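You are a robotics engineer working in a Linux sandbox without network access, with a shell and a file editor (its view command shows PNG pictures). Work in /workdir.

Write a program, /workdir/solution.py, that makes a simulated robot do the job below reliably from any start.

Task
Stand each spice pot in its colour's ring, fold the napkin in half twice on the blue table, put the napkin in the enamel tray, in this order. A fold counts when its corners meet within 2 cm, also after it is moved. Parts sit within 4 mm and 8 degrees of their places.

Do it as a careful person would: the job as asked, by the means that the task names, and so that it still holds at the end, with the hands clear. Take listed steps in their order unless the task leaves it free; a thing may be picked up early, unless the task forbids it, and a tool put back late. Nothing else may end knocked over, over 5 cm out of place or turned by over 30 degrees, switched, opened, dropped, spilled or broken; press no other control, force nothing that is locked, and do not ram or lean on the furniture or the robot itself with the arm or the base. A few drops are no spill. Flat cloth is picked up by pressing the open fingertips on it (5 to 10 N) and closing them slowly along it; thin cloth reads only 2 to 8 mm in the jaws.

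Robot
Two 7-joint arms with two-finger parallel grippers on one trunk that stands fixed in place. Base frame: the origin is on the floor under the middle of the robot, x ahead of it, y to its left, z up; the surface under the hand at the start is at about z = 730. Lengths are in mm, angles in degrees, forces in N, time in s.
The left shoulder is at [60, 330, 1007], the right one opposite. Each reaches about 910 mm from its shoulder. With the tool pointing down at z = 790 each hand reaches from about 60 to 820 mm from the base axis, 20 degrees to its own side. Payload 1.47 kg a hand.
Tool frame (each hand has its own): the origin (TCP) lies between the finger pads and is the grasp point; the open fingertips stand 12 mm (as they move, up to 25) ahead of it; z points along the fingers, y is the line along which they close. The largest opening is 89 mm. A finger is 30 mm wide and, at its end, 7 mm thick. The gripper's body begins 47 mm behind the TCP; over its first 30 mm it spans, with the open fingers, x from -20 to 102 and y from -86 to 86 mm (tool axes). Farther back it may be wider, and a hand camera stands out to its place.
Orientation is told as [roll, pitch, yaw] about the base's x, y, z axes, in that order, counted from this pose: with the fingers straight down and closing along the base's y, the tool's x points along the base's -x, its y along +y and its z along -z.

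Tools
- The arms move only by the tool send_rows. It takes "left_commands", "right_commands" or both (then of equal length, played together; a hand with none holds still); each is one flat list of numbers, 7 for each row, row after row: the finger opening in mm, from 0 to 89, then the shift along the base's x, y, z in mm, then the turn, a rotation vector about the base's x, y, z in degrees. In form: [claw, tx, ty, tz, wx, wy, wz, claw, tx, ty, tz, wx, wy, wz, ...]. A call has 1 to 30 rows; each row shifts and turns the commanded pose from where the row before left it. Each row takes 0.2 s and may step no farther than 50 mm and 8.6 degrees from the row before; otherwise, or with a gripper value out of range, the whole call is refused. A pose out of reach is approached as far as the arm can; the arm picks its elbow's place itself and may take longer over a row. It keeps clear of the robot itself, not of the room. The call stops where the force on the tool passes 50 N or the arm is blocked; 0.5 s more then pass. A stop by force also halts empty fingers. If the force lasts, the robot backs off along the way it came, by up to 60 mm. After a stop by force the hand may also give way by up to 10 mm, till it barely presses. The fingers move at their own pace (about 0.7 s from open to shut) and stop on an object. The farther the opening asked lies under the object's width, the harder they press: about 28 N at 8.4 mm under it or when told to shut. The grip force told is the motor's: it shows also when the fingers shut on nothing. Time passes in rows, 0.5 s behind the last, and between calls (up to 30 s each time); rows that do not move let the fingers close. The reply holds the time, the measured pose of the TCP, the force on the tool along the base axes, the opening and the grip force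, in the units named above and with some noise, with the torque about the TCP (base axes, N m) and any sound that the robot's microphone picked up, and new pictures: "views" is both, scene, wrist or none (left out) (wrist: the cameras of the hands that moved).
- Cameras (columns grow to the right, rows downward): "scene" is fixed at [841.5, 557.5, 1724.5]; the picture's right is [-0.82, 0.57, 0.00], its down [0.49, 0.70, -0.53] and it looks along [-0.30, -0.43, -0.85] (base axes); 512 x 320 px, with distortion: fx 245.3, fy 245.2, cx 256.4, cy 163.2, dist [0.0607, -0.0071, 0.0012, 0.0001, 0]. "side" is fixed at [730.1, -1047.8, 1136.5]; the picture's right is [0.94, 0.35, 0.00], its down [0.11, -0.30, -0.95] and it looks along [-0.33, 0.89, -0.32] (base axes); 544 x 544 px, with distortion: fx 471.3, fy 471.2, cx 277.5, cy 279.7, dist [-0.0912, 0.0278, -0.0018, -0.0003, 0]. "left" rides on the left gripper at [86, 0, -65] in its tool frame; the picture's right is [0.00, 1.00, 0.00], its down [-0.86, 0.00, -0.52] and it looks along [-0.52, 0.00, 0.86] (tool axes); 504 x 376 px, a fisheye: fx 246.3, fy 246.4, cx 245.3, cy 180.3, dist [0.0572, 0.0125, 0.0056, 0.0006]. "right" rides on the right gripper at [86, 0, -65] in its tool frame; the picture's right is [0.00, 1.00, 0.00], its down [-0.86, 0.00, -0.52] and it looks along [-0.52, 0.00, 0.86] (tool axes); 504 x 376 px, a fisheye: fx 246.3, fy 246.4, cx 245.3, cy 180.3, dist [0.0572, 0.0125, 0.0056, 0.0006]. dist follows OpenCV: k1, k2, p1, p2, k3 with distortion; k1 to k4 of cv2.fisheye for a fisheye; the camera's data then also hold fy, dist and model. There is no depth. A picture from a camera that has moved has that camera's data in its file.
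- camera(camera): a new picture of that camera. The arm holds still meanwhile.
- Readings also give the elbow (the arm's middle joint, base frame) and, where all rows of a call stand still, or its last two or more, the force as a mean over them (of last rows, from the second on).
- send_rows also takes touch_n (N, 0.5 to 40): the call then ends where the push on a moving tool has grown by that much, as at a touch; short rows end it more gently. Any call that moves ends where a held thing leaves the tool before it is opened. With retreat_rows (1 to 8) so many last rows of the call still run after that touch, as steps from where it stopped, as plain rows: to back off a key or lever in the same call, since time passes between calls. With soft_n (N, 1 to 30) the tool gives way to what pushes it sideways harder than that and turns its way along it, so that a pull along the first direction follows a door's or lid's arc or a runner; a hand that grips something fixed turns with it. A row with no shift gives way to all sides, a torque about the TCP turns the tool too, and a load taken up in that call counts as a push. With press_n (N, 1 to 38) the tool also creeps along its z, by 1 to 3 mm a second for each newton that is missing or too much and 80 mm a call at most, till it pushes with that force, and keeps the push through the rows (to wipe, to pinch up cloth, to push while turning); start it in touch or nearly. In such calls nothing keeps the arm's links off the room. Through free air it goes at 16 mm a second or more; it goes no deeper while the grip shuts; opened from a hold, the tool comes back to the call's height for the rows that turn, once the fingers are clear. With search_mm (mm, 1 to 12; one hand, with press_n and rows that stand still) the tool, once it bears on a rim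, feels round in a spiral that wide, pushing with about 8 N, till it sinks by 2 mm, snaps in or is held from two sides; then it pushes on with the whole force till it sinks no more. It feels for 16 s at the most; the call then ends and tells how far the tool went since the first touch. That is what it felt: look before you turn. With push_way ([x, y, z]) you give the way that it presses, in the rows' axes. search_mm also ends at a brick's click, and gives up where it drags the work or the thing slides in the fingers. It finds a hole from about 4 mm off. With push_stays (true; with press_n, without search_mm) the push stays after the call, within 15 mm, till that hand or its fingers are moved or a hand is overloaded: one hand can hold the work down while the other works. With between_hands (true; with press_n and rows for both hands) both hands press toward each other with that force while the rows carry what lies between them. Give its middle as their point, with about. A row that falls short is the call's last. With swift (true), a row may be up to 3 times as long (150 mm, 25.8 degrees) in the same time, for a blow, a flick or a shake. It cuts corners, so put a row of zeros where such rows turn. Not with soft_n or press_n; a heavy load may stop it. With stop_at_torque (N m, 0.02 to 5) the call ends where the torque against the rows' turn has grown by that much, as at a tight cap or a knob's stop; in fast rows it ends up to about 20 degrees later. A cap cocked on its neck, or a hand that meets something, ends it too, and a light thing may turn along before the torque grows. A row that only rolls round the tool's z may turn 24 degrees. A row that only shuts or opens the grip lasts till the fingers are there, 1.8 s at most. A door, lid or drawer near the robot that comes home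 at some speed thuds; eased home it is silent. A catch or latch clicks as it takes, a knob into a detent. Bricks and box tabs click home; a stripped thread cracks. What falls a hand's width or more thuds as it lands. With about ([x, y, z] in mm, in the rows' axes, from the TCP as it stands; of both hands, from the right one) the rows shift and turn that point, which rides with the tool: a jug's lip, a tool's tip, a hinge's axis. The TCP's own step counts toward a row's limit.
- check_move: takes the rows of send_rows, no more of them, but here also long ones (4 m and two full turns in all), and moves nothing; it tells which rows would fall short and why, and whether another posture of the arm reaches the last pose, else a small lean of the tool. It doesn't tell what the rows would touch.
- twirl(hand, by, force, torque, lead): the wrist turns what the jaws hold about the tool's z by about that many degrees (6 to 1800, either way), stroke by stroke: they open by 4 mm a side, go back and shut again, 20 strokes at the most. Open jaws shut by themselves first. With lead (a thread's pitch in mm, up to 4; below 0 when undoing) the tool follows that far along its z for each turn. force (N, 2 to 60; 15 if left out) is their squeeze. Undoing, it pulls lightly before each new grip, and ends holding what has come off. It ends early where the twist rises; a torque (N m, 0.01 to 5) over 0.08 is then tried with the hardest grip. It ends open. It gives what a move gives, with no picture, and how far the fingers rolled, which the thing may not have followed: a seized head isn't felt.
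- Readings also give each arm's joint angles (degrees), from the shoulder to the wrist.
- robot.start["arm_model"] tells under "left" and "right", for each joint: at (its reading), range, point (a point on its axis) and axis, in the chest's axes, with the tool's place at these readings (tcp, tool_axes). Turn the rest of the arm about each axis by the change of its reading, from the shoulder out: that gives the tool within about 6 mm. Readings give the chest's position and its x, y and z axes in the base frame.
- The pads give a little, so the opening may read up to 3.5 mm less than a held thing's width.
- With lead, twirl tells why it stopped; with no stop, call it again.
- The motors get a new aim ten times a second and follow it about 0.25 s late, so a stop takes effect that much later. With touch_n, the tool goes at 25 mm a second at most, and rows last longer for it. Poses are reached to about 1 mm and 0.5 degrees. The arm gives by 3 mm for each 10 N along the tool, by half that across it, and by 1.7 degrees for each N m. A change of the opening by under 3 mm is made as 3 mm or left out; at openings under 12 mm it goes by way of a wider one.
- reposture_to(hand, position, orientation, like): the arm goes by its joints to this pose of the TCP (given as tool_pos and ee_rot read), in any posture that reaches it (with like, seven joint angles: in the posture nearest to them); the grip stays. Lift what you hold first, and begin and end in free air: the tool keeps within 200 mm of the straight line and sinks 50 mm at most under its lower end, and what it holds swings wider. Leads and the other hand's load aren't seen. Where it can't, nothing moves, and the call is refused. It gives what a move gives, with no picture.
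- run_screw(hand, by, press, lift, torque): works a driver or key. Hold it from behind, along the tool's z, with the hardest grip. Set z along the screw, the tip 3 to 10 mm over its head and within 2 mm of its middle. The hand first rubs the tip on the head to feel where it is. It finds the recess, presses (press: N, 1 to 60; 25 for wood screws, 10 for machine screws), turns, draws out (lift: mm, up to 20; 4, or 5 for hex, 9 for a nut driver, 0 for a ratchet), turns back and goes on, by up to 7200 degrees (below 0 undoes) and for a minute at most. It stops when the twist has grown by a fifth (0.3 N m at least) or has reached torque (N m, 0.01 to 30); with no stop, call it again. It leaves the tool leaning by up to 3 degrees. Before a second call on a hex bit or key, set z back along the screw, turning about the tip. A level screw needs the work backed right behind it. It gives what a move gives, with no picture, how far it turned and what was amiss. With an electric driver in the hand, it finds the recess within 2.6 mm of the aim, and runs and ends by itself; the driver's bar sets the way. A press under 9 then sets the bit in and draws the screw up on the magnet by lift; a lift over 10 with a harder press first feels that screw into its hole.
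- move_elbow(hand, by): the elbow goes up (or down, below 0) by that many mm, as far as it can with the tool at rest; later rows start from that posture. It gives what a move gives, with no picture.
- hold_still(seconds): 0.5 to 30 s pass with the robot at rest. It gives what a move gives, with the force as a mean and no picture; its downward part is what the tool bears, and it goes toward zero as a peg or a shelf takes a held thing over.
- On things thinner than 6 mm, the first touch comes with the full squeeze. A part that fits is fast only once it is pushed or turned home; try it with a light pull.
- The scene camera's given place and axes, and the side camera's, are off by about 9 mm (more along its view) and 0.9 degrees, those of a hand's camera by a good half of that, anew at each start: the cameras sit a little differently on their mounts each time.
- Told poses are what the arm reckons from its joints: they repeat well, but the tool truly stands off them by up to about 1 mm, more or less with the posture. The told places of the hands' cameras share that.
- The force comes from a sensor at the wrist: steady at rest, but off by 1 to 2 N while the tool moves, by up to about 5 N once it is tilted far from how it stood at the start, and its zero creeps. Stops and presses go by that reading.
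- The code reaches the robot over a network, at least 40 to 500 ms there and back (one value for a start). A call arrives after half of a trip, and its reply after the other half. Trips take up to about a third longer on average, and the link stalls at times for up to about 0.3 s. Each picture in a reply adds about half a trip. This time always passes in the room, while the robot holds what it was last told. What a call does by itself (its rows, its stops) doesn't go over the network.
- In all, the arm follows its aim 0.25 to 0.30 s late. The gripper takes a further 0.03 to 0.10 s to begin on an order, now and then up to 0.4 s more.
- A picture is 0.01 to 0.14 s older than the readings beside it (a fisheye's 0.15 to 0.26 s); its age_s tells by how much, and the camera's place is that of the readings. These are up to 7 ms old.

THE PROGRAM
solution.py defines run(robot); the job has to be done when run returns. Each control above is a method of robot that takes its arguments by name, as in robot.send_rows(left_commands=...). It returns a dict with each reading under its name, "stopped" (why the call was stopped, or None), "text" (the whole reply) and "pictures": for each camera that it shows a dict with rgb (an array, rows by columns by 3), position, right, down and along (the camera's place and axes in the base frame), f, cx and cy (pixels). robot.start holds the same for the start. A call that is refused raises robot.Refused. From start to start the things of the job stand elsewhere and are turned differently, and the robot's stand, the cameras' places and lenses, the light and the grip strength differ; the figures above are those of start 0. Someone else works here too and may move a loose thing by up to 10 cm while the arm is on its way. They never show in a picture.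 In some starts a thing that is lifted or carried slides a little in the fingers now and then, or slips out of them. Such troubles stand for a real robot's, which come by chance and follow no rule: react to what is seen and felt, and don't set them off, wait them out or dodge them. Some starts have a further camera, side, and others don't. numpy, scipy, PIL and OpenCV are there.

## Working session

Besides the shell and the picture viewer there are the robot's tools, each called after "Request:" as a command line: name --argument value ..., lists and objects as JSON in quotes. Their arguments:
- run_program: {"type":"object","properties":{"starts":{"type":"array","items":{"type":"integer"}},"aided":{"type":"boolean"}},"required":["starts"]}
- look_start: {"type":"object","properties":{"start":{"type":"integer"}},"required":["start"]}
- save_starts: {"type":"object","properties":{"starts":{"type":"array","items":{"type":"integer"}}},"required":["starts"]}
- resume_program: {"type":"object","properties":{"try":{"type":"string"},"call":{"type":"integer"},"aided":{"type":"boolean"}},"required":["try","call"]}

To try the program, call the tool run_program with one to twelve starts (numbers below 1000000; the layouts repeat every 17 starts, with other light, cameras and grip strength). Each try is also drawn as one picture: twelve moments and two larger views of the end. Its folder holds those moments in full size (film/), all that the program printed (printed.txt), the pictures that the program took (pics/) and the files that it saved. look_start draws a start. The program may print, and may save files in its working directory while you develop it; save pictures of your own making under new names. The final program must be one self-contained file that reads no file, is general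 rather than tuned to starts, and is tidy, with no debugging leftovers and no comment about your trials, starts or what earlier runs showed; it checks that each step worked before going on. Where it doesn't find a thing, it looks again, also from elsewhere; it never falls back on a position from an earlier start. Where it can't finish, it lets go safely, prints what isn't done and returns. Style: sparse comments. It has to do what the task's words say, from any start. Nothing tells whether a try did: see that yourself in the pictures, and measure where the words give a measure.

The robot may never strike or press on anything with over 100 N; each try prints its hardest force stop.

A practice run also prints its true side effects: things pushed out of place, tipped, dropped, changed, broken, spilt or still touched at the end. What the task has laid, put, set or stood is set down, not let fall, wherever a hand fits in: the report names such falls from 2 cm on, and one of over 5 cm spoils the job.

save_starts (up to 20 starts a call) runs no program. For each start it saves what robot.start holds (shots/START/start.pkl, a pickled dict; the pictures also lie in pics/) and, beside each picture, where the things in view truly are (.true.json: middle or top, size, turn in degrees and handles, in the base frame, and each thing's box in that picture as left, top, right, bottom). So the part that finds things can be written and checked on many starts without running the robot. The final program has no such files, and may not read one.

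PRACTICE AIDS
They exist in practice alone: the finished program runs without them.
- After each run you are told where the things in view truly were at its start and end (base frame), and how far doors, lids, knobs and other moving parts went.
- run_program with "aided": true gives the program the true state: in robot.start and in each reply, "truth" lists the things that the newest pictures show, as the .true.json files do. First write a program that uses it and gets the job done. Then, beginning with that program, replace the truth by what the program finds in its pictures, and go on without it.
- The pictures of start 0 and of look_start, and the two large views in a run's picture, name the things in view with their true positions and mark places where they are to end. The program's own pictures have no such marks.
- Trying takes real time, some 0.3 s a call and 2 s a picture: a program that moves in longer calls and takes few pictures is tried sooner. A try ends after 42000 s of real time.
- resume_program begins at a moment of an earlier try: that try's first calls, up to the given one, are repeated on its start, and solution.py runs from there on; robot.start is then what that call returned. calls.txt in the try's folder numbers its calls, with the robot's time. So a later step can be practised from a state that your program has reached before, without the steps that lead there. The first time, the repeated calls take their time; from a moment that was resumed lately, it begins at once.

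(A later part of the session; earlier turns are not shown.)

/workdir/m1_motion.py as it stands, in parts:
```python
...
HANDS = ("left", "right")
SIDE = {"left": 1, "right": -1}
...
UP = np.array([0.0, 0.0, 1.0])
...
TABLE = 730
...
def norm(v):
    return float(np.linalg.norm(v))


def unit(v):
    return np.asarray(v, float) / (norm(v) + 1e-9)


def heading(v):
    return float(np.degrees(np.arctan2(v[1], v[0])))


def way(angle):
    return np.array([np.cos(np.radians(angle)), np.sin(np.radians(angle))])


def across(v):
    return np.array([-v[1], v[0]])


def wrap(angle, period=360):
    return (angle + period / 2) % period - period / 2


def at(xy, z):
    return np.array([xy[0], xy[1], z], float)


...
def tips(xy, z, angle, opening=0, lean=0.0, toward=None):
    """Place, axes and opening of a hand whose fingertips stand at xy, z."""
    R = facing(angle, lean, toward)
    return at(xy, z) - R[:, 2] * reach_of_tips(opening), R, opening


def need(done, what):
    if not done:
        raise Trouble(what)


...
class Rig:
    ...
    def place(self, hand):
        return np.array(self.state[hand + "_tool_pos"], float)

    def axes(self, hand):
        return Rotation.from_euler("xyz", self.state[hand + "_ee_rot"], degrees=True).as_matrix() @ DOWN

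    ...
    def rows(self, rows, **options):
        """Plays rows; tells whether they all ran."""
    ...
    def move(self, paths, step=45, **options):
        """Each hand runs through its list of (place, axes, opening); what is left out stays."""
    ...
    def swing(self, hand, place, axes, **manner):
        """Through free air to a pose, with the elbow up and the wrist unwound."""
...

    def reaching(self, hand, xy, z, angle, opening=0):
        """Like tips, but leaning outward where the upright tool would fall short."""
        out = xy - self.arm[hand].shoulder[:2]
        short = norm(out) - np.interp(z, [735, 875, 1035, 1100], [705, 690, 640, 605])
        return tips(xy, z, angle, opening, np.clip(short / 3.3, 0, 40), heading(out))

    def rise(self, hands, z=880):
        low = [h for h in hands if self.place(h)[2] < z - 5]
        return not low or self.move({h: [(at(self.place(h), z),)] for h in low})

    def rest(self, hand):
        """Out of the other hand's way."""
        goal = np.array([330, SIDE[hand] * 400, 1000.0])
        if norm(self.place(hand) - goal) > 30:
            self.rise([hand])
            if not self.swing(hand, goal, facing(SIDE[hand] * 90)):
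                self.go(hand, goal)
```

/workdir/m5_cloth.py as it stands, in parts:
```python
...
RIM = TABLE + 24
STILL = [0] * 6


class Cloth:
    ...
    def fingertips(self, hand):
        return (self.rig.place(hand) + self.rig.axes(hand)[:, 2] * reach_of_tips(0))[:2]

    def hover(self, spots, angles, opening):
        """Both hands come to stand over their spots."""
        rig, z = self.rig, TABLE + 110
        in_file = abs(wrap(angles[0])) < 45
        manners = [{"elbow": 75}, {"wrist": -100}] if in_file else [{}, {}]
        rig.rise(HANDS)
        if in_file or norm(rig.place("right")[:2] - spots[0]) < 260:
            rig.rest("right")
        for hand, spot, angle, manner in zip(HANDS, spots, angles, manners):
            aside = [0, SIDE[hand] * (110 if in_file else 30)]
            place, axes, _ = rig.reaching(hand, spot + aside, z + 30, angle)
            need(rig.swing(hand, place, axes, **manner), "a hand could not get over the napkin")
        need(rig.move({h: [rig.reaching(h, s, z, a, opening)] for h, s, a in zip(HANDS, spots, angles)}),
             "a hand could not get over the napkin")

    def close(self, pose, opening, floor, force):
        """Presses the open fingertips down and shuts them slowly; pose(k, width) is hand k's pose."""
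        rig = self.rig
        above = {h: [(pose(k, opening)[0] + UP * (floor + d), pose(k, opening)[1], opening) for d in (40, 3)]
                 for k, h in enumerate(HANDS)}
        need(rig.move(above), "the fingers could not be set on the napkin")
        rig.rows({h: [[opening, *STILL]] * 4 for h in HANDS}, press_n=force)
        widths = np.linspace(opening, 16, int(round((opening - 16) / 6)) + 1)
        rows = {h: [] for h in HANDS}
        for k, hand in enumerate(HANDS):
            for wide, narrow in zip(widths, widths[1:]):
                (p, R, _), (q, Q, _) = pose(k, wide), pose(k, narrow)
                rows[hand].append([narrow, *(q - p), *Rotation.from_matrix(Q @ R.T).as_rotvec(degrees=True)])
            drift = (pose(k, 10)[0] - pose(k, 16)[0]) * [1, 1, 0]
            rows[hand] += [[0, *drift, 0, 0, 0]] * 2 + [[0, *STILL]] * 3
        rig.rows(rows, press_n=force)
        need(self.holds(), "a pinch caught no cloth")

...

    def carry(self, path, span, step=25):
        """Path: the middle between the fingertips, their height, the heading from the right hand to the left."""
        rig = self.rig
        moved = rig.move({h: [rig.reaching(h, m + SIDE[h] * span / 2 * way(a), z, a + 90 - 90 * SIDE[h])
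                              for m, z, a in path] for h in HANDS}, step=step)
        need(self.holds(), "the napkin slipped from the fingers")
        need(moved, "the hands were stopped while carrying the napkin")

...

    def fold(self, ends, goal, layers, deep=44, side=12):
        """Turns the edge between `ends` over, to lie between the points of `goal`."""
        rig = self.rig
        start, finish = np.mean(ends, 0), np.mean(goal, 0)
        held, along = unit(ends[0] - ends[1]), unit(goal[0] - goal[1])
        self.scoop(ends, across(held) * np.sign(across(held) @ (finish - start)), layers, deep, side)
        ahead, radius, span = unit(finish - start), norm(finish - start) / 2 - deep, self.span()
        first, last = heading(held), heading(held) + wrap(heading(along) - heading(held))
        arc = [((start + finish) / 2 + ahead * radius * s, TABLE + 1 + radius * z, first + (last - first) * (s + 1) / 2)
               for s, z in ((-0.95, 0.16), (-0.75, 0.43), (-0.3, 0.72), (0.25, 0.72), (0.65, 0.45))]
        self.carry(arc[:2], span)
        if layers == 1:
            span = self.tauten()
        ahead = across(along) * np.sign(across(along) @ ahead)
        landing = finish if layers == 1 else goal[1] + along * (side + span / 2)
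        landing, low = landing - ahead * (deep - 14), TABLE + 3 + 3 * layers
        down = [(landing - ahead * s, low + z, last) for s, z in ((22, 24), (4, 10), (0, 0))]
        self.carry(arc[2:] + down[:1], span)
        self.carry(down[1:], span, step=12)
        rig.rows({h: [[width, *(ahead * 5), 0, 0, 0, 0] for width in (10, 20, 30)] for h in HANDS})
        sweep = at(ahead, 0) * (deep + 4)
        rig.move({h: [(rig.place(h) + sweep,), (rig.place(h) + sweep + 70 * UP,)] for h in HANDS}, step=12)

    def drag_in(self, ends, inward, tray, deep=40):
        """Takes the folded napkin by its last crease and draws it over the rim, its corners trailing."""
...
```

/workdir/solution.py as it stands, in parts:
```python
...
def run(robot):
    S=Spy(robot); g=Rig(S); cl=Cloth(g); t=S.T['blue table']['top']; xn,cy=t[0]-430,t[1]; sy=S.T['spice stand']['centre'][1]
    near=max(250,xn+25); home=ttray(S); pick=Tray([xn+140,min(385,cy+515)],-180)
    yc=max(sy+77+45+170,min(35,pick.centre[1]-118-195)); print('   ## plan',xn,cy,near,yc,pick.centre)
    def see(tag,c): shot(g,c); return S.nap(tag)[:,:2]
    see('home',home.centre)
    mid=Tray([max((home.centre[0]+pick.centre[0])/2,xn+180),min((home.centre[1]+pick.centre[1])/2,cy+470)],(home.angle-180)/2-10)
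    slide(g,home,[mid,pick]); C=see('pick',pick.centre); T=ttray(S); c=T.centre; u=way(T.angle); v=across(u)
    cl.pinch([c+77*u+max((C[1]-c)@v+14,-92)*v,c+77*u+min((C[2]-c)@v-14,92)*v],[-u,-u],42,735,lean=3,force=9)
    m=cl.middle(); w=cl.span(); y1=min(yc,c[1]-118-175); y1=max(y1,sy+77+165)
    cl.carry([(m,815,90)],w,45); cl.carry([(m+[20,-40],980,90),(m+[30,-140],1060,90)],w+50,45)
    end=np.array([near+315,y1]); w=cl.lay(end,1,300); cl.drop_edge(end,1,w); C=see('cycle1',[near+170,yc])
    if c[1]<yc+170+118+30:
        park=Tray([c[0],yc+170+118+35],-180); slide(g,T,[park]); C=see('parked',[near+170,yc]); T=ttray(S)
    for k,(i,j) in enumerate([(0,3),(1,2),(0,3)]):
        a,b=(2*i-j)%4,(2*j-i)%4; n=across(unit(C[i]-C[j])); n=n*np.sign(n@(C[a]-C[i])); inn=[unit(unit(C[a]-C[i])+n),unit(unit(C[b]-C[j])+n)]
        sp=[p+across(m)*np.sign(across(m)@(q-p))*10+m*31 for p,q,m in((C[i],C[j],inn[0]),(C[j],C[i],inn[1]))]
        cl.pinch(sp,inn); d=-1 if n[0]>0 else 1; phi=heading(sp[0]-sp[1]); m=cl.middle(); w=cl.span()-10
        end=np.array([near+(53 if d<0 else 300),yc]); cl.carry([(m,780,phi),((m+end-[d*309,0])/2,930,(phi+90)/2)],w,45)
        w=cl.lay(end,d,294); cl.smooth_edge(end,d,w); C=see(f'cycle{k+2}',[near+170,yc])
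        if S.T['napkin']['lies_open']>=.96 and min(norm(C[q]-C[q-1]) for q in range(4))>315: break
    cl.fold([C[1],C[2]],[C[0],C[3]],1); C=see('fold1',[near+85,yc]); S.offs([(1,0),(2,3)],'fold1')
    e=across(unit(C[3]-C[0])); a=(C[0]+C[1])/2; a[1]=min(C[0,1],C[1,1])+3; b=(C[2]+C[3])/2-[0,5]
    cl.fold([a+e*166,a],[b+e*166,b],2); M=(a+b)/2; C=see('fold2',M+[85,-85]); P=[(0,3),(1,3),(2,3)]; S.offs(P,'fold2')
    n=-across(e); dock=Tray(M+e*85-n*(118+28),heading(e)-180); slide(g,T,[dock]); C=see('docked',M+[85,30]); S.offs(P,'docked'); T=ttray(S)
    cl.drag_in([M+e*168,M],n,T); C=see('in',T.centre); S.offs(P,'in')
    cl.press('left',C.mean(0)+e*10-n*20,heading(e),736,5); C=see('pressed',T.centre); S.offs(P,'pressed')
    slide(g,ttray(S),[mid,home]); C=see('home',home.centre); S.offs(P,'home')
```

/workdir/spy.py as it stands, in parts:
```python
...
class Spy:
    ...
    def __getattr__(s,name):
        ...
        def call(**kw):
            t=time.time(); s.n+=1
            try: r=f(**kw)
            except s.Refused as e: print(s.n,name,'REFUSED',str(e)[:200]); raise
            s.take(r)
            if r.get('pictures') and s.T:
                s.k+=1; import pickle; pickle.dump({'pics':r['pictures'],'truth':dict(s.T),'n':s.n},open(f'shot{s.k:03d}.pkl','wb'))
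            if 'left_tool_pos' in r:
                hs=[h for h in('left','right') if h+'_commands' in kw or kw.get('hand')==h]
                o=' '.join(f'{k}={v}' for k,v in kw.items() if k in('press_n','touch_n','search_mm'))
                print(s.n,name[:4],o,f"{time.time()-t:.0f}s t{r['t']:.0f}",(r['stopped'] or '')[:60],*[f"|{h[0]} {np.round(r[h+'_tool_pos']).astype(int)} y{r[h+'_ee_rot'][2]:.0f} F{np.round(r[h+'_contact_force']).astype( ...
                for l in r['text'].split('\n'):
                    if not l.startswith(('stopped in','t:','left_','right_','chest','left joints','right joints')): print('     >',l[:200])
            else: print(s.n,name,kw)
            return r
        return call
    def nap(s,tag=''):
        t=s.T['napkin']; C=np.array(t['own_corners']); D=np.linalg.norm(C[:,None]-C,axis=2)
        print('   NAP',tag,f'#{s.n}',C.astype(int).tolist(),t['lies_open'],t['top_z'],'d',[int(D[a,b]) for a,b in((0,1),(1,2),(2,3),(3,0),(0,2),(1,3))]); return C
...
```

View /workdir/shots/2/pics/000_scene.png

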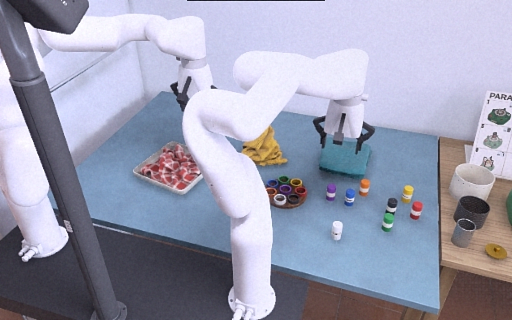

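```bash
cd /workdir; python3 - <<'EOF'
s=open('m1_motion.py').read()
a=s.index('    def reaching'); b=s.index('    def rise')
s=s[:a]+'''    def reaching(self, hand, xy, z, angle, opening=0):
        """Like tips, but leaning where the upright tool would be too far from the shoulder or too near."""
        out = xy - self.arm[hand].shoulder[:2]
        upright = np.clip(norm(out), 190, np.interp(z, [735, 875, 1035, 1100], [705, 690, 640, 605]))
        return tips(xy, z, angle, opening, np.clip((norm(out) - upright) / 3.3, -20, 40), heading(out))

'''+s[b:]
open('m1_motion.py','w').write(s)
s=open('m5_cloth.py').read()
a=s.index('    def hover'); b=s.index('    def close')
s=s[:a]+'''    def hover(self, spots, angles, opening):
        """Both hands come to stand over their spots."""
        rig, z = self.rig, TABLE + 110
        rig.rise(HANDS)
        if any(norm(self.fingertips(h) - s) > 90 or abs(wrap(heading(rig.axes(h)[:, 0]) - a)) > 45
               for h, s, a in zip(HANDS, spots, angles)):
            if abs(wrap(angles[0])) < 45:
                self.line_up(spots, angles, z + 30)
            else:
                if norm(rig.place("right")[:2] - spots[0]) < 260:
                    rig.rest("right")
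                for hand, spot, angle in zip(HANDS, spots, angles):
                    need(rig.swing(hand, *rig.reaching(hand, spot + [0, 30 * SIDE[hand]], z + 30, angle)[:2]), ASTRAY)
        need(rig.move({h: [rig.reaching(h, s, z, a, opening)] for h, s, a in zip(HANDS, spots, angles)}), ASTRAY)

    def line_up(self, spots, angles, z):
        """One hand behind the other: the left elbow must stand outward to pass over the right wrist."""
        rig, shift = self.rig, [0, 50 - spots[0][1]]
        rig.rest("right")
        need(rig.swing("left", *tips([max(spots[0][0], 480), 80], z, angles[0])[:2], elbow=45), ASTRAY)
        need(rig.swing("right", *tips([spots[1][0], -70], z, angles[1])[:2], wrist=-100), ASTRAY)
        need(rig.move({h: [tips(s + shift, z, a, None or rig.claw[h])] for h, s, a in zip(HANDS, spots, angles)}), ASTRAY)

'''+s[b:]
s=s.replace('STILL = [0] * 6\n','STILL = [0] * 6\nASTRAY = "a hand could not get over the napkin"\n').replace('None or rig.claw[h]','rig.claw[h]')
s=s.replace('''    def carry(self, path, span, step=25):
        """Path: the middle between the fingertips, their height, the heading from the right hand to the left."""
        rig = self.rig
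        moved = rig.move({h: [rig.reaching(h, m + SIDE[h] * span / 2 * way(a), z, a + 90 - 90 * SIDE[h])
                              for m, z, a in path] for h in HANDS}, step=step)
''','''    def abreast(self, hand, span, middle, z, angle, opening=0):
        """A hand's pose, `angle` being the heading from the right hand to the left."""
        return self.rig.reaching(hand, middle + SIDE[hand] * span / 2 * way(angle), z, angle + 90 - 90 * SIDE[hand], opening)

    def travel(self, path, span, step):
        return self.rig.move({h: [self.abreast(h, span, *stop) for stop in path] for h in HANDS}, step=step)

    def carry(self, path, span, step=25):
        moved = self.travel(path, span, step)
''')
s=s.replace('''        rig.rows({h: [[width, *(ahead * 5), 0, 0, 0, 0] for width in (10, 20, 30)] for h in HANDS})
        sweep = at(ahead, 0) * (deep + 4)
        rig.move({h: [(rig.place(h) + sweep,), (rig.place(h) + sweep + 70 * UP,)] for h in HANDS}, step=12)
''','''        self.travel([(landing + ahead * width / 2, low, last, width) for width in (10, 20, 30)], span, 12)
        self.travel([(landing + ahead * (deep + 19), low + z, last, 30) for z in (0, 70)], span, 12)
''')
s=s.replace('''    def fold(self''','''    def iron(self, ends, inward, shifts, seconds):
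        """Presses the ends of an edge flat and draws them along the table by `shifts`."""
        rig, along = self.rig, unit(ends[0] - ends[1])
        spots = [end - SIDE[h] * 14 * along + 21 * inward for h, end in zip(HANDS, ends)]
        angles = [heading(along), heading(-along)]
        self.hover(spots, angles, 24)
        need(rig.move({h: [tips(s, TABLE + z, a, 24) for z in (40, 6)] for h, s, a in zip(HANDS, spots, angles)}), ASTRAY)
        rig.rows({h: [[24, *STILL]] * 5 for h in HANDS}, press_n=12)
        rig.rows({h: [[24, *(shift / 6), 0, 0, 0, 0]] * 6 + [[24, *STILL]] * int(5 * seconds)
                  for h, shift in zip(HANDS, shifts)}, press_n=12)
        rig.rows({h: [[24, 0, 0, dz, 0, 0, 0] for dz in (10, 40, 40)] for h in HANDS})

    def fold(self''')
s=s.replace('''        rig = self.rig
        start, finish =''','''        start, finish =''')
open('m5_cloth.py','w').write(s)
s=open('spy.py').read()
s=s.replace("            try: r=f(**kw)\n","            if s.watch and name=='send_rows': kw['views']='scene'\n            try: r=f(**kw)\n").replace("s.k=0","s.k=0; s.watch=False")
s=s.replace("if r.get('pictures') and s.T:","if r.get('pictures') and s.T and kw.get('views')!='scene':")
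s=s.replace("            else: print(s.n,name,kw)\n","                if s.watch and name=='send_rows': print('      W',np.array(s.T['napkin']['own_corners']).astype(int).tolist())\n            else: print(s.n,name,kw)\n")
s=s.replace("""f" q{np.round(r[h+'_joint angles']).astype(int)}" if""","""f" q{np.round(r[h+'_joint angles']).astype(int)} e{r[h+'_elbow'][1]:.0f}" if""")
open('spy.py','w').write(s)
s=open('solution.py').read()
s=s.replace("y1=max(y1,sy+77+165)","y1=max(y1,sy+77+200)")
s=s.replace("    cl.fold([C[1],C[2]],[C[0],C[3]],1); C=","""    e=unit(C[0]-C[3]); S.watch=True; cl.iron([C[1],C[2]],across(e),[e*((C[0]-C[1])@e+2),e*((C[3]-C[2])@e-2)],2); C=S.nap('ironed')[:,:2]
    cl.fold([C[1],C[2]],[C[0],C[3]],1); S.watch=False; C=""")
s=s.replace("    e=across(unit(C[3]-C[0]));","""    e=across(unit(C[3]-C[0])); a=(C[0]+C[1])/2; S.watch=True; cl.iron([a+e*166,a],-across(e),[e*0,e*0],2); C=S.nap('ironed')[:,:2]
    e=across(unit(C[3]-C[0]));""")
s=s.replace("M=(a+b)/2; C=see","S.watch=False; M=(a+b)/2; C=see").replace("    cl.drag_in([M+e*168,M],n,T);","    S.watch=True; cl.drag_in([M+e*168,M],n,T); S.watch=False;")
s=s.replace("min(35,pick.centre[1]-118-195))","min(35,cy+155))")
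open('solution.py','w').write(s)
EOF
cat solution.py | tail -15; python3 -c "import spy"
```

```text
        a,b=(2*i-j)%4,(2*j-i)%4; n=across(unit(C[i]-C[j])); n=n*np.sign(n@(C[a]-C[i])); inn=[unit(unit(C[a]-C[i])+n),unit(unit(C[b]-C[j])+n)]
        sp=[p+across(m)*np.sign(across(m)@(q-p))*10+m*31 for p,q,m in((C[i],C[j],inn[0]),(C[j],C[i],inn[1]))]
        cl.pinch(sp,inn); d=-1 if n[0]>0 else 1; phi=heading(sp[0]-sp[1]); m=cl.middle(); w=cl.span()-10
        end=np.array([near+(53 if d<0 else 300),yc]); cl.carry([(m,780,phi),((m+end-[d*309,0])/2,930,(phi+90)/2)],w,45)
        w=cl.lay(end,d,294); cl.smooth_edge(end,d,w); C=see(f'cycle{k+2}',[near+170,yc])
        if S.T['napkin']['lies_open']>=.96 and min(norm(C[q]-C[q-1]) for q in range(4))>315: break
    e=unit(C[0]-C[3]); S.watch=True; cl.iron([C[1],C[2]],across(e),[e*((C[0]-C[1])@e+2),e*((C[3]-C[2])@e-2)],2); C=S.nap('ironed')[:,:2]
    cl.fold([C[1],C[2]],[C[0],C[3]],1); S.watch=False; C=see('fold1',[near+85,yc]); S.offs([(1,0),(2,3)],'fold1')
    e=across(unit(C[3]-C[0])); a=(C[0]+C[1])/2; S.watch=True; cl.iron([a+e*166,a],-across(e),[e*0,e*0],2); C=S.nap('ironed')[:,:2]
    e=across(unit(C[3]-C[0])); a=(C[0]+C[1])/2; a[1]=min(C[0,1],C[1,1])+3; b=(C[2]+C[3])/2-[0,5]
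    cl.fold([a+e*166,a],[b+e*166,b],2); S.watch=False; M=(a+b)/2; C=see('fold2',M+[85,-85]); P=[(0,3),(1,3),(2,3)]; S.offs(P,'fold2')
    n=-across(e); dock=Tray(M+e*85-n*(118+28),heading(e)-180); slide(g,T,[dock]); C=see('docked',M+[85,30]); S.offs(P,'docked'); T=ttray(S)
    S.watch=True; cl.drag_in([M+e*168,M],n,T); S.watch=False; C=see('in',T.centre); S.offs(P,'in')
    cl.press('left',C.mean(0)+e*10-n*20,heading(e),736,5); C=see('pressed',T.centre); S.offs(P,'pressed')
    slide(g,ttray(S),[mid,home]); C=see('home',home.centre); S.offs(P,'home')
```

Request:
run_program --starts '[0,2,4,7,12,13]' --aided true

```text
start 0: the program ran to its end; ended at 318 s after 155 calls; force stops 0; side effects: none; picture: runs/070_start0/film.png
truly, at the start (base frame, mm): spice stand middle [447.0, -171.0, 743.0], turned -123.0 degrees; salt pot middle [770.0, -473.0, 758.0], turned 158.0 degrees; pepper pot middle [609.0, -325.0, 758.0], turned -73.0 degrees; chilli pot middle [518.0, -535.0, 758.0], turned -17.0 degrees; turmeric pot middle [613.0, -380.0, 758.0], turned -84.0 degrees; coriander pot middle [519.0, -387.0, 758.0], turned -47.0 degrees; cumin pot middle [634.0, -497.0, 758.0], turned -143.0 degrees; ginger pot middle [623.0, -446.0, 758.0], turned 89.0 degrees; cloves pot middle [365.0, -483.0, 758.0], turned 134.0 degrees; napkin middle [670.0, 318.0, 749.0], its own corners [[560.0, 372.0, 735.0], [618.0, 172.0, 735.0], [775.0, 237.0, 735.0], [717.0, 450.0, 735.0]], 39% lying open; blue table top [640.0, -5.0, 730.0], turned -90.0 degrees; linen tray top [673.0, 318.0, 734.0], turned -67.0 degrees; yellow t-shirt middle [730.0, 3.0, 763.0], its own corners (two of the hem, then the upper outer ends) [[677.0, -76.0, 732.0], [657.0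, 99.0, 735.0], [725.0, 70.0, 731.0], [733.0, -19.0, 731.0]], the middle of its top edge [747.0, 67.0, 732.0], 18% lying open; enamel tray middle [673.0, 318.0, 742.0], turned -67.0 degrees
truly, at the end (base frame, mm): spice stand middle [447.0, -171.0, 743.0], turned -123.0 degrees; salt pot middle [770.0, -473.0, 758.0], turned 158.0 degrees; pepper pot middle [609.0, -325.0, 758.0], turned -73.0 degrees; chilli pot middle [518.0, -535.0, 758.0], turned -17.0 degrees; turmeric pot middle [613.0, -380.0, 758.0], turned -84.0 degrees; coriander pot middle [519.0, -387.0, 758.0], turned -47.0 degrees; cumin pot middle [634.0, -497.0, 758.0], turned -143.0 degrees; ginger pot middle [623.0, -446.0, 758.0], turned 89.0 degrees; cloves pot middle [365.0, -483.0, 758.0], turned 134.0 degrees; napkin middle [685.0, 324.0, 738.0], its own corners [[785.0, 280.0, 739.0], [783.0, 287.0, 739.0], [793.0, 285.0, 740.0], [791.0, 283.0, 735.0]], 27% lying open; blue table top [640.0, -5.0, 730.0], turned -90.0 degrees; linen tray top [675.0, 320.0, 734.0], turned -67.0 degrees; enamel tray middle [675.0, 320.0, 742.0], turned -67.0 degrees; inner sleeve middle [470.0, -715.0, 767.0], turned 0.0 degrees
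truly, parts that move: door lever turns from 0 (shut) to 40 (open) degrees: -0 at the start, -0 to -0 on the way, -0 at the end

start 2: the program crashed; ended at 179 s after 82 calls; force stops 0; side effects: none; picture: runs/070_start2/film.png
truly, at the start (base frame, mm): spice stand middle [514.0, -298.0, 743.0], turned 176.0 degrees; salt pot middle [367.0, -503.0, 758.0], turned -76.0 degrees; pepper pot middle [532.0, -655.0, 758.0], turned 164.0 degrees; chilli pot middle [541.0, -731.0, 758.0], turned -15.0 degrees; turmeric pot middle [614.0, -700.0, 758.0], turned -127.0 degrees; coriander pot middle [454.0, -649.0, 758.0], turned 37.0 degrees; cumin pot middle [535.0, -518.0, 758.0], turned -99.0 degrees; ginger pot middle [603.0, -558.0, 758.0], turned 146.0 degrees; cloves pot middle [541.0, -454.0, 758.0], turned 142.0 degrees; napkin middle [522.0, 131.0, 749.0], its own corners [[462.0, 237.0, 735.0], [395.0, 40.0, 735.0], [561.0, 4.0, 735.0], [635.0, 212.0, 735.0]], 39% lying open; blue table top [640.0, -155.0, 730.0], turned -90.0 degrees; linen tray top [524.0, 129.0, 734.0], turned -102.0 degrees; enamel tray middle [524.0, 129.0, 742.0], turned -102.0 degrees; yellow t-shirt middle [730.0, -147.0, 763.0], its own corners (two of the hem, then the upper outer ends) [[677.0, -226.0, 732.0], [657.0, -51.0, 735.0], [725.0, -80.0, 731.0], [733.0, -169.0, 731.0]], the middle of its top edge [747.0, -83.0, 732.0], 18% lying open; folded teal t-shirt middle [778.0, -462.0, 761.0], turned -89.0 degrees; folded teal t-shirt middle [789.0, -469.0, 740.0], turned -91.0 degrees
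truly, at the end (base frame, mm): spice stand middle [514.0, -298.0, 743.0], turned 176.0 degrees; salt pot middle [367.0, -503.0, 758.0], turned -76.0 degrees; pepper pot middle [532.0, -655.0, 758.0], turned 164.0 degrees; chilli pot middle [541.0, -731.0, 758.0], turned -15.0 degrees; turmeric pot middle [614.0, -700.0, 758.0], turned -127.0 degrees; coriander pot middle [454.0, -649.0, 758.0], turned 37.0 degrees; cumin pot middle [535.0, -518.0, 758.0], turned -99.0 degrees; ginger pot middle [603.0, -558.0, 758.0], turned 146.0 degrees; cloves pot middle [541.0, -454.0, 758.0], turned 142.0 degrees; napkin middle [326.0, -2.0, 733.0], its own corners [[241.0, 166.0, 731.0], [240.0, 159.0, 743.0], [235.0, -161.0, 739.0], [272.0, -167.0, 731.0]], 53% lying open; blue table top [640.0, -155.0, 730.0], turned -90.0 degrees; linen tray top [350.0, 359.0, 734.0], turned -180.0 degrees; enamel tray middle [350.0, 359.0, 742.0], turned -180.0 degrees; yellow t-shirt middle [730.0, -147.0, 763.0], its own corners (two of the hem, then the upper outer ends) [[677.0, -226.0, 732.0], [656.0, -51.0, 735.0], [725.0, -80.0, 731.0], [733.0, -169.0, 731.0]], the middle of its top edge [747.0, -83.0, 732.0], 18% lying open
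Traceback (most recent call last):
  File "solution.py", line 26, in run
    e=across(unit(C[3]-C[0])); a=(C[0]+C[1])/2; S.watch=True; cl.iron([a+e*166,a],-across(e),[e*0,e*0],2); C=S.nap('ironed')[:,:2]
                                                              ~~~~~~~^^^^^^^^^^^^^^^^^^^^^^^^^^^^^^^^^^^^
  File "lib", line 340, in iron
  File "lib", line 242, in hover
  File "lib", line 69, in need
spy.Trouble: a hand could not get over the napkin

start 4: the program crashed; ended at 299 s after 130 calls; force stops 0; side effects: napkin is still touched; picture: runs/070_start4/film.png
truly, at the start (base frame, mm): spice stand middle [520.0, -180.0, 743.0], turned -102.0 degrees; salt pot middle [390.0, -400.0, 758.0], turned -60.0 degrees; pepper pot middle [666.0, -608.0, 758.0], turned 136.0 degrees; chilli pot middle [706.0, -662.0, 758.0], turned -178.0 degrees; turmeric pot middle [277.0, -411.0, 758.0], turned 178.0 degrees; coriander pot middle [477.0, -438.0, 758.0], turned -130.0 degrees; cumin pot middle [597.0, -519.0, 758.0], turned 158.0 degrees; ginger pot middle [571.0, -632.0, 758.0], turned -41.0 degrees; cloves pot middle [288.0, -592.0, 758.0], turned 51.0 degrees; napkin middle [491.0, 373.0, 749.0], its own corners [[404.0, 459.0, 735.0], [394.0, 251.0, 735.0], [563.0, 262.0, 735.0], [578.0, 482.0, 735.0]], 39% lying open; blue table top [640.0, -55.0, 730.0], turned -90.0 degrees; linen tray top [493.0, 372.0, 734.0], turned -86.0 degrees; yellow t-shirt middle [730.0, -47.0, 763.0], its own corners (two of the hem, then the upper outer ends) [[677.0, -126.0, 732.0], [657.0, 49.0, 735.0], [725.0, 20.0, 731.0], [733.0, -69.0, 731.0]], the middle of its top edge [747.0, 17.0, 732.0], 18% lying open; folded teal t-shirt middle [778.0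, -362.0, 761.0], turned -89.0 degrees; folded teal t-shirt middle [789.0, -369.0, 740.0], turned -91.0 degrees; enamel tray middle [493.0, 372.0, 742.0], turned -86.0 degrees
truly, at the end (base frame, mm): spice stand middle [520.0, -180.0, 743.0], turned -102.0 degrees; salt pot middle [390.0, -400.0, 758.0], turned -60.0 degrees; pepper pot middle [666.0, -608.0, 758.0], turned 136.0 degrees; chilli pot middle [706.0, -662.0, 758.0], turned -178.0 degrees; turmeric pot middle [277.0, -411.0, 758.0], turned 178.0 degrees; coriander pot middle [477.0, -438.0, 758.0], turned -130.0 degrees; cumin pot middle [597.0, -519.0, 758.0], turned 158.0 degrees; ginger pot middle [571.0, -632.0, 758.0], turned -41.0 degrees; cloves pot middle [288.0, -592.0, 758.0], turned 51.0 degrees; napkin middle [314.0, 13.0, 734.0], its own corners [[222.0, -14.0, 756.0], [230.0, -69.0, 733.0], [208.0, -46.0, 731.0], [259.0, -63.0, 732.0]], 27% lying open; blue table top [640.0, -55.0, 730.0], turned -90.0 degrees; linen tray top [318.0, 257.0, 734.0], turned -178.0 degrees; enamel tray middle [318.0, 257.0, 742.0], turned -178.0 degrees; yellow t-shirt middle [730.0, -47.0, 763.0], its own corners (two of the hem, then the upper outer ends) [[677.0, -126.0, 732.0], [657.0, 49.0, 735.0], [725.0, 20.0, 731.0], [733.0, -69.0, 731.0]], the middle of its top edge [747.0, 17.0, 732.0], 18% lying open
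truly, parts that move: door lever turns from 0 (shut) to 40 (open) degrees: -0 at the start, -0 to -0 on the way, -0 at the end
Traceback (most recent call last):
  File "solution.py", line 30, in run
    S.watch=True; cl.drag_in([M+e*168,M],n,T); S.watch=False; C=see('in',T.centre); S.offs(P,'in')
                  ~~~~~~~~~~^^^^^^^^^^^^^^^^^
  File "lib", line 371, in drag_in
  File "lib", line 288, in scoop
  File "lib", line 268, in close
  File "lib", line 69, in need
spy.Trouble: a pinch caught no cloth

start 7: the program crashed; ended at 159 s after 77 calls; force stops 0; side effects: napkin is still touched; picture: runs/070_start7/film.png
truly, at the start (base frame, mm): spice stand middle [459.0, -118.0, 743.0], turned -97.0 degrees; salt pot middle [438.0, -324.0, 758.0], turned 22.0 degrees; pepper pot middle [553.0, -307.0, 758.0], turned 10.0 degrees; chilli pot middle [723.0, -448.0, 758.0], turned 121.0 degrees; turmeric pot middle [671.0, -358.0, 758.0], turned -178.0 degrees; coriander pot middle [652.0, -162.0, 758.0], turned 10.0 degrees; cumin pot middle [539.0, -538.0, 758.0], turned -17.0 degrees; ginger pot middle [630.0, -477.0, 758.0], turned -89.0 degrees; cloves pot middle [334.0, -482.0, 758.0], turned 154.0 degrees; napkin middle [679.0, 401.0, 749.0], its own corners [[594.0, 489.0, 735.0], [580.0, 281.0, 735.0], [749.0, 288.0, 735.0], [768.0, 509.0, 735.0]], 39% lying open; blue table top [690.0, 45.0, 730.0], turned -90.0 degrees; linen tray top [682.0, 400.0, 734.0], turned -87.0 degrees
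truly, at the end (base frame, mm): spice stand middle [459.0, -118.0, 743.0], turned -97.0 degrees; salt pot middle [438.0, -324.0, 758.0], turned 22.0 degrees; pepper pot middle [553.0, -307.0, 758.0], turned 10.0 degrees; chilli pot middle [723.0, -448.0, 758.0], turned 121.0 degrees; turmeric pot middle [671.0, -358.0, 758.0], turned -178.0 degrees; coriander pot middle [652.0, -162.0, 758.0], turned 10.0 degrees; cumin pot middle [539.0, -538.0, 758.0], turned -17.0 degrees; ginger pot middle [630.0, -477.0, 758.0], turned -89.0 degrees; cloves pot middle [334.0, -482.0, 758.0], turned 154.0 degrees; napkin middle [445.0, 169.0, 735.0], its own corners [[280.0, 349.0, 731.0], [610.0, 316.0, 733.0], [540.0, 17.0, 775.0], [284.0, 10.0, 731.0]], 89% lying open; blue table top [690.0, 45.0, 730.0], turned -90.0 degrees; linen tray top [398.0, 492.0, 734.0], turned -179.0 degrees; enamel tray middle [398.0, 492.0, 742.0], turned -179.0 degrees; yellow t-shirt middle [780.0, 53.0, 763.0], its own corners (two of the hem, then the upper outer ends) [[727.0, -26.0, 732.0], [707.0, 149.0, 735.0], [775.0, 120.0, 731.0], [783.0, 31.0, 731.0]], the middle of its top edge [797.0, 117.0, 732.0], 18% lying open; folded teal t-shirt middle [828.0, -262.0, 761.0], turned -89.0 degrees; folded teal t-shirt middle [839.0, -269.0, 740.0], turned -91.0 degrees
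Traceback (most recent call last):
  File "solution.py", line 25, in run
    cl.fold([C[1],C[2]],[C[0],C[3]],1); S.watch=False; C=see('fold1',[near+85,yc]); S.offs([(1,0),(2,3)],'fold1')
    ~~~~~~~^^^^^^^^^^^^^^^^^^^^^^^^^^^
  File "lib", line 356, in fold
  File "lib", line 299, in carry
  File "lib", line 69, in need
spy.Trouble: the napkin slipped from the fingers

start 12: the program crashed; ended at 264 s after 119 calls; force stops 0; side effects: none; picture: runs/070_start12/film.png
truly, at the start (base frame, mm): spice stand middle [512.0, -254.0, 743.0], turned 102.0 degrees; salt pot middle [549.0, -406.0, 758.0], turned 82.0 degrees; pepper pot middle [543.0, -460.0, 758.0], turned 177.0 degrees; chilli pot middle [603.0, -410.0, 758.0], turned 174.0 degrees; turmeric pot middle [553.0, -550.0, 758.0], turned 121.0 degrees; coriander pot middle [692.0, -162.0, 758.0], turned -168.0 degrees; cumin pot middle [686.0, -345.0, 758.0], turned 179.0 degrees; ginger pot middle [694.0, -509.0, 758.0], turned 121.0 degrees; cloves pot middle [712.0, -441.0, 758.0], turned 38.0 degrees; napkin middle [657.0, 420.0, 749.0], its own corners [[624.0, 538.0, 735.0], [513.0, 362.0, 735.0], [665.0, 288.0, 735.0], [787.0, 473.0, 735.0]], 39% lying open; blue table top [740.0, 45.0, 730.0], turned -90.0 degrees; linen tray top [659.0, 418.0, 734.0], turned -116.0 degrees; inner sleeve middle [570.0, -665.0, 767.0], turned 0.0 degrees; flame spreader middle [555.0, -760.0, 743.0], turned 0.0 degrees; filler cap middle [580.0, -840.0, 740.0], turned 0.0 degrees; outer sleeve middle [680.0, -695.0, 764.0], turned 0.0 degrees
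truly, at the end (base frame, mm): spice stand middle [513.0, -263.0, 743.0], turned 103.0 degrees; salt pot middle [549.0, -406.0, 758.0], turned 82.0 degrees; pepper pot middle [543.0, -460.0, 758.0], turned 177.0 degrees; chilli pot middle [603.0, -410.0, 758.0], turned 174.0 degrees; turmeric pot middle [553.0, -550.0, 758.0], turned 121.0 degrees; coriander pot middle [692.0, -162.0, 758.0], turned -168.0 degrees; cumin pot middle [686.0, -345.0, 758.0], turned 179.0 degrees; ginger pot middle [694.0, -509.0, 758.0], turned 121.0 degrees; cloves pot middle [712.0, -441.0, 758.0], turned 38.0 degrees; napkin middle [405.0, -106.0, 736.0], its own corners [[343.0, -204.0, 742.0], [345.0, -211.0, 735.0], [336.0, -197.0, 731.0], [352.0, -189.0, 731.0]], 27% lying open; blue table top [740.0, 45.0, 730.0], turned -90.0 degrees; linen tray top [412.0, 185.0, 734.0], turned -179.0 degrees; enamel tray middle [412.0, 185.0, 742.0], turned -179.0 degrees; yellow t-shirt middle [830.0, 53.0, 763.0], its own corners (two of the hem, then the upper outer ends) [[777.0, -26.0, 732.0], [757.0, 149.0, 735.0], [825.0, 120.0, 731.0], [833.0, 31.0, 731.0]], the middle of its top edge [847.0, 117.0, 732.0], 18% lying open
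Traceback (most recent call last):
  File "solution.py", line 30, in run
    S.watch=True; cl.drag_in([M+e*168,M],n,T); S.watch=False; C=see('in',T.centre); S.offs(P,'in')
                  ~~~~~~~~~~^^^^^^^^^^^^^^^^^
  File "lib", line 371, in drag_in
  File "lib", line 288, in scoop
  File "lib", line 268, in close
  File "lib", line 69, in need
spy.Trouble: a pinch caught no cloth

start 13: the program crashed; ended at 282 s after 131 calls; force stops 0; side effects: napkin is still touched; picture: runs/070_start13/film.png
truly, at the start (base frame, mm): spice stand middle [417.0, -263.0, 743.0], turned -81.0 degrees; salt pot middle [539.0, -377.0, 758.0], turned 176.0 degrees; pepper pot middle [856.0, -465.0, 758.0], turned 2.0 degrees; chilli pot middle [788.0, -598.0, 758.0], turned 139.0 degrees; turmeric pot middle [568.0, -492.0, 758.0], turned 66.0 degrees; coriander pot middle [636.0, -505.0, 758.0], turned 23.0 degrees; cumin pot middle [630.0, -433.0, 758.0], turned 44.0 degrees; ginger pot middle [567.0, -432.0, 758.0], turned -78.0 degrees; cloves pot middle [570.0, -147.0, 758.0], turned -159.0 degrees; napkin middle [519.0, 296.0, 749.0], its own corners [[436.0, 386.0, 735.0], [416.0, 179.0, 735.0], [586.0, 182.0, 735.0], [610.0, 402.0, 735.0]], 39% lying open; blue table top [690.0, -5.0, 730.0], turned -90.0 degrees; linen tray top [521.0, 295.0, 734.0], turned -88.0 degrees; enamel tray middle [521.0, 295.0, 742.0], turned -88.0 degrees; inner sleeve middle [520.0, -715.0, 767.0], turned 0.0 degrees; flame spreader middle [505.0, -810.0, 743.0], turned 0.0 degrees; yellow t-shirt middle [780.0, 3.0, 763.0], its own corners (two of the hem, then the upper outer ends) [[727.0, -76.0, 732.0], [707.0, 99.0, 735.0], [775.0, 70.0, 731.0], [783.0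, -19.0, 731.0]], the middle of its top edge [797.0, 67.0, 732.0], 18% lying open
truly, at the end (base frame, mm): spice stand middle [417.0, -263.0, 743.0], turned -81.0 degrees; salt pot middle [539.0, -377.0, 758.0], turned 176.0 degrees; pepper pot middle [856.0, -465.0, 758.0], turned 2.0 degrees; chilli pot middle [788.0, -598.0, 758.0], turned 139.0 degrees; turmeric pot middle [568.0, -492.0, 758.0], turned 66.0 degrees; coriander pot middle [636.0, -505.0, 758.0], turned 23.0 degrees; cumin pot middle [630.0, -433.0, 758.0], turned 44.0 degrees; ginger pot middle [567.0, -432.0, 758.0], turned -78.0 degrees; cloves pot middle [566.0, -181.0, 745.0], turned 139.0 degrees; napkin middle [361.0, 46.0, 733.0], its own corners [[280.0, 183.0, 734.0], [333.0, 181.0, 760.0], [338.0, -115.0, 737.0], [303.0, -100.0, 731.0]], 46% lying open; blue table top [690.0, -5.0, 730.0], turned -90.0 degrees; linen tray top [399.0, 384.0, 734.0], turned -180.0 degrees; enamel tray middle [399.0, 384.0, 742.0], turned -180.0 degrees; yellow t-shirt middle [780.0, 3.0, 763.0], its own corners (two of the hem, then the upper outer ends) [[727.0, -76.0, 732.0], [707.0, 100.0, 736.0], [775.0, 70.0, 731.0], [783.0, -19.0, 731.0]], the middle of its top edge [797.0, 67.0, 732.0], 18% lying open
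truly, parts that move: door lever turns from 0 (shut) to 40 (open) degrees: -0 at the start, -0 to -0 on the way, -0 at the end
Traceback (most recent call last):
  File "solution.py", line 28, in run
    cl.fold([a+e*166,a],[b+e*166,b],2); S.watch=False; M=(a+b)/2; C=see('fold2',M+[85,-85]); P=[(0,3),(1,3),(2,3)]; S.offs(P,'fold2')
    ~~~~~~~^^^^^^^^^^^^^^^^^^^^^^^^^^^
  File "lib", line 351, in fold
  File "lib", line 288, in scoop
  File "lib", line 268, in close
  File "lib", line 69, in need
spy.Trouble: a pinch caught no cloth
```

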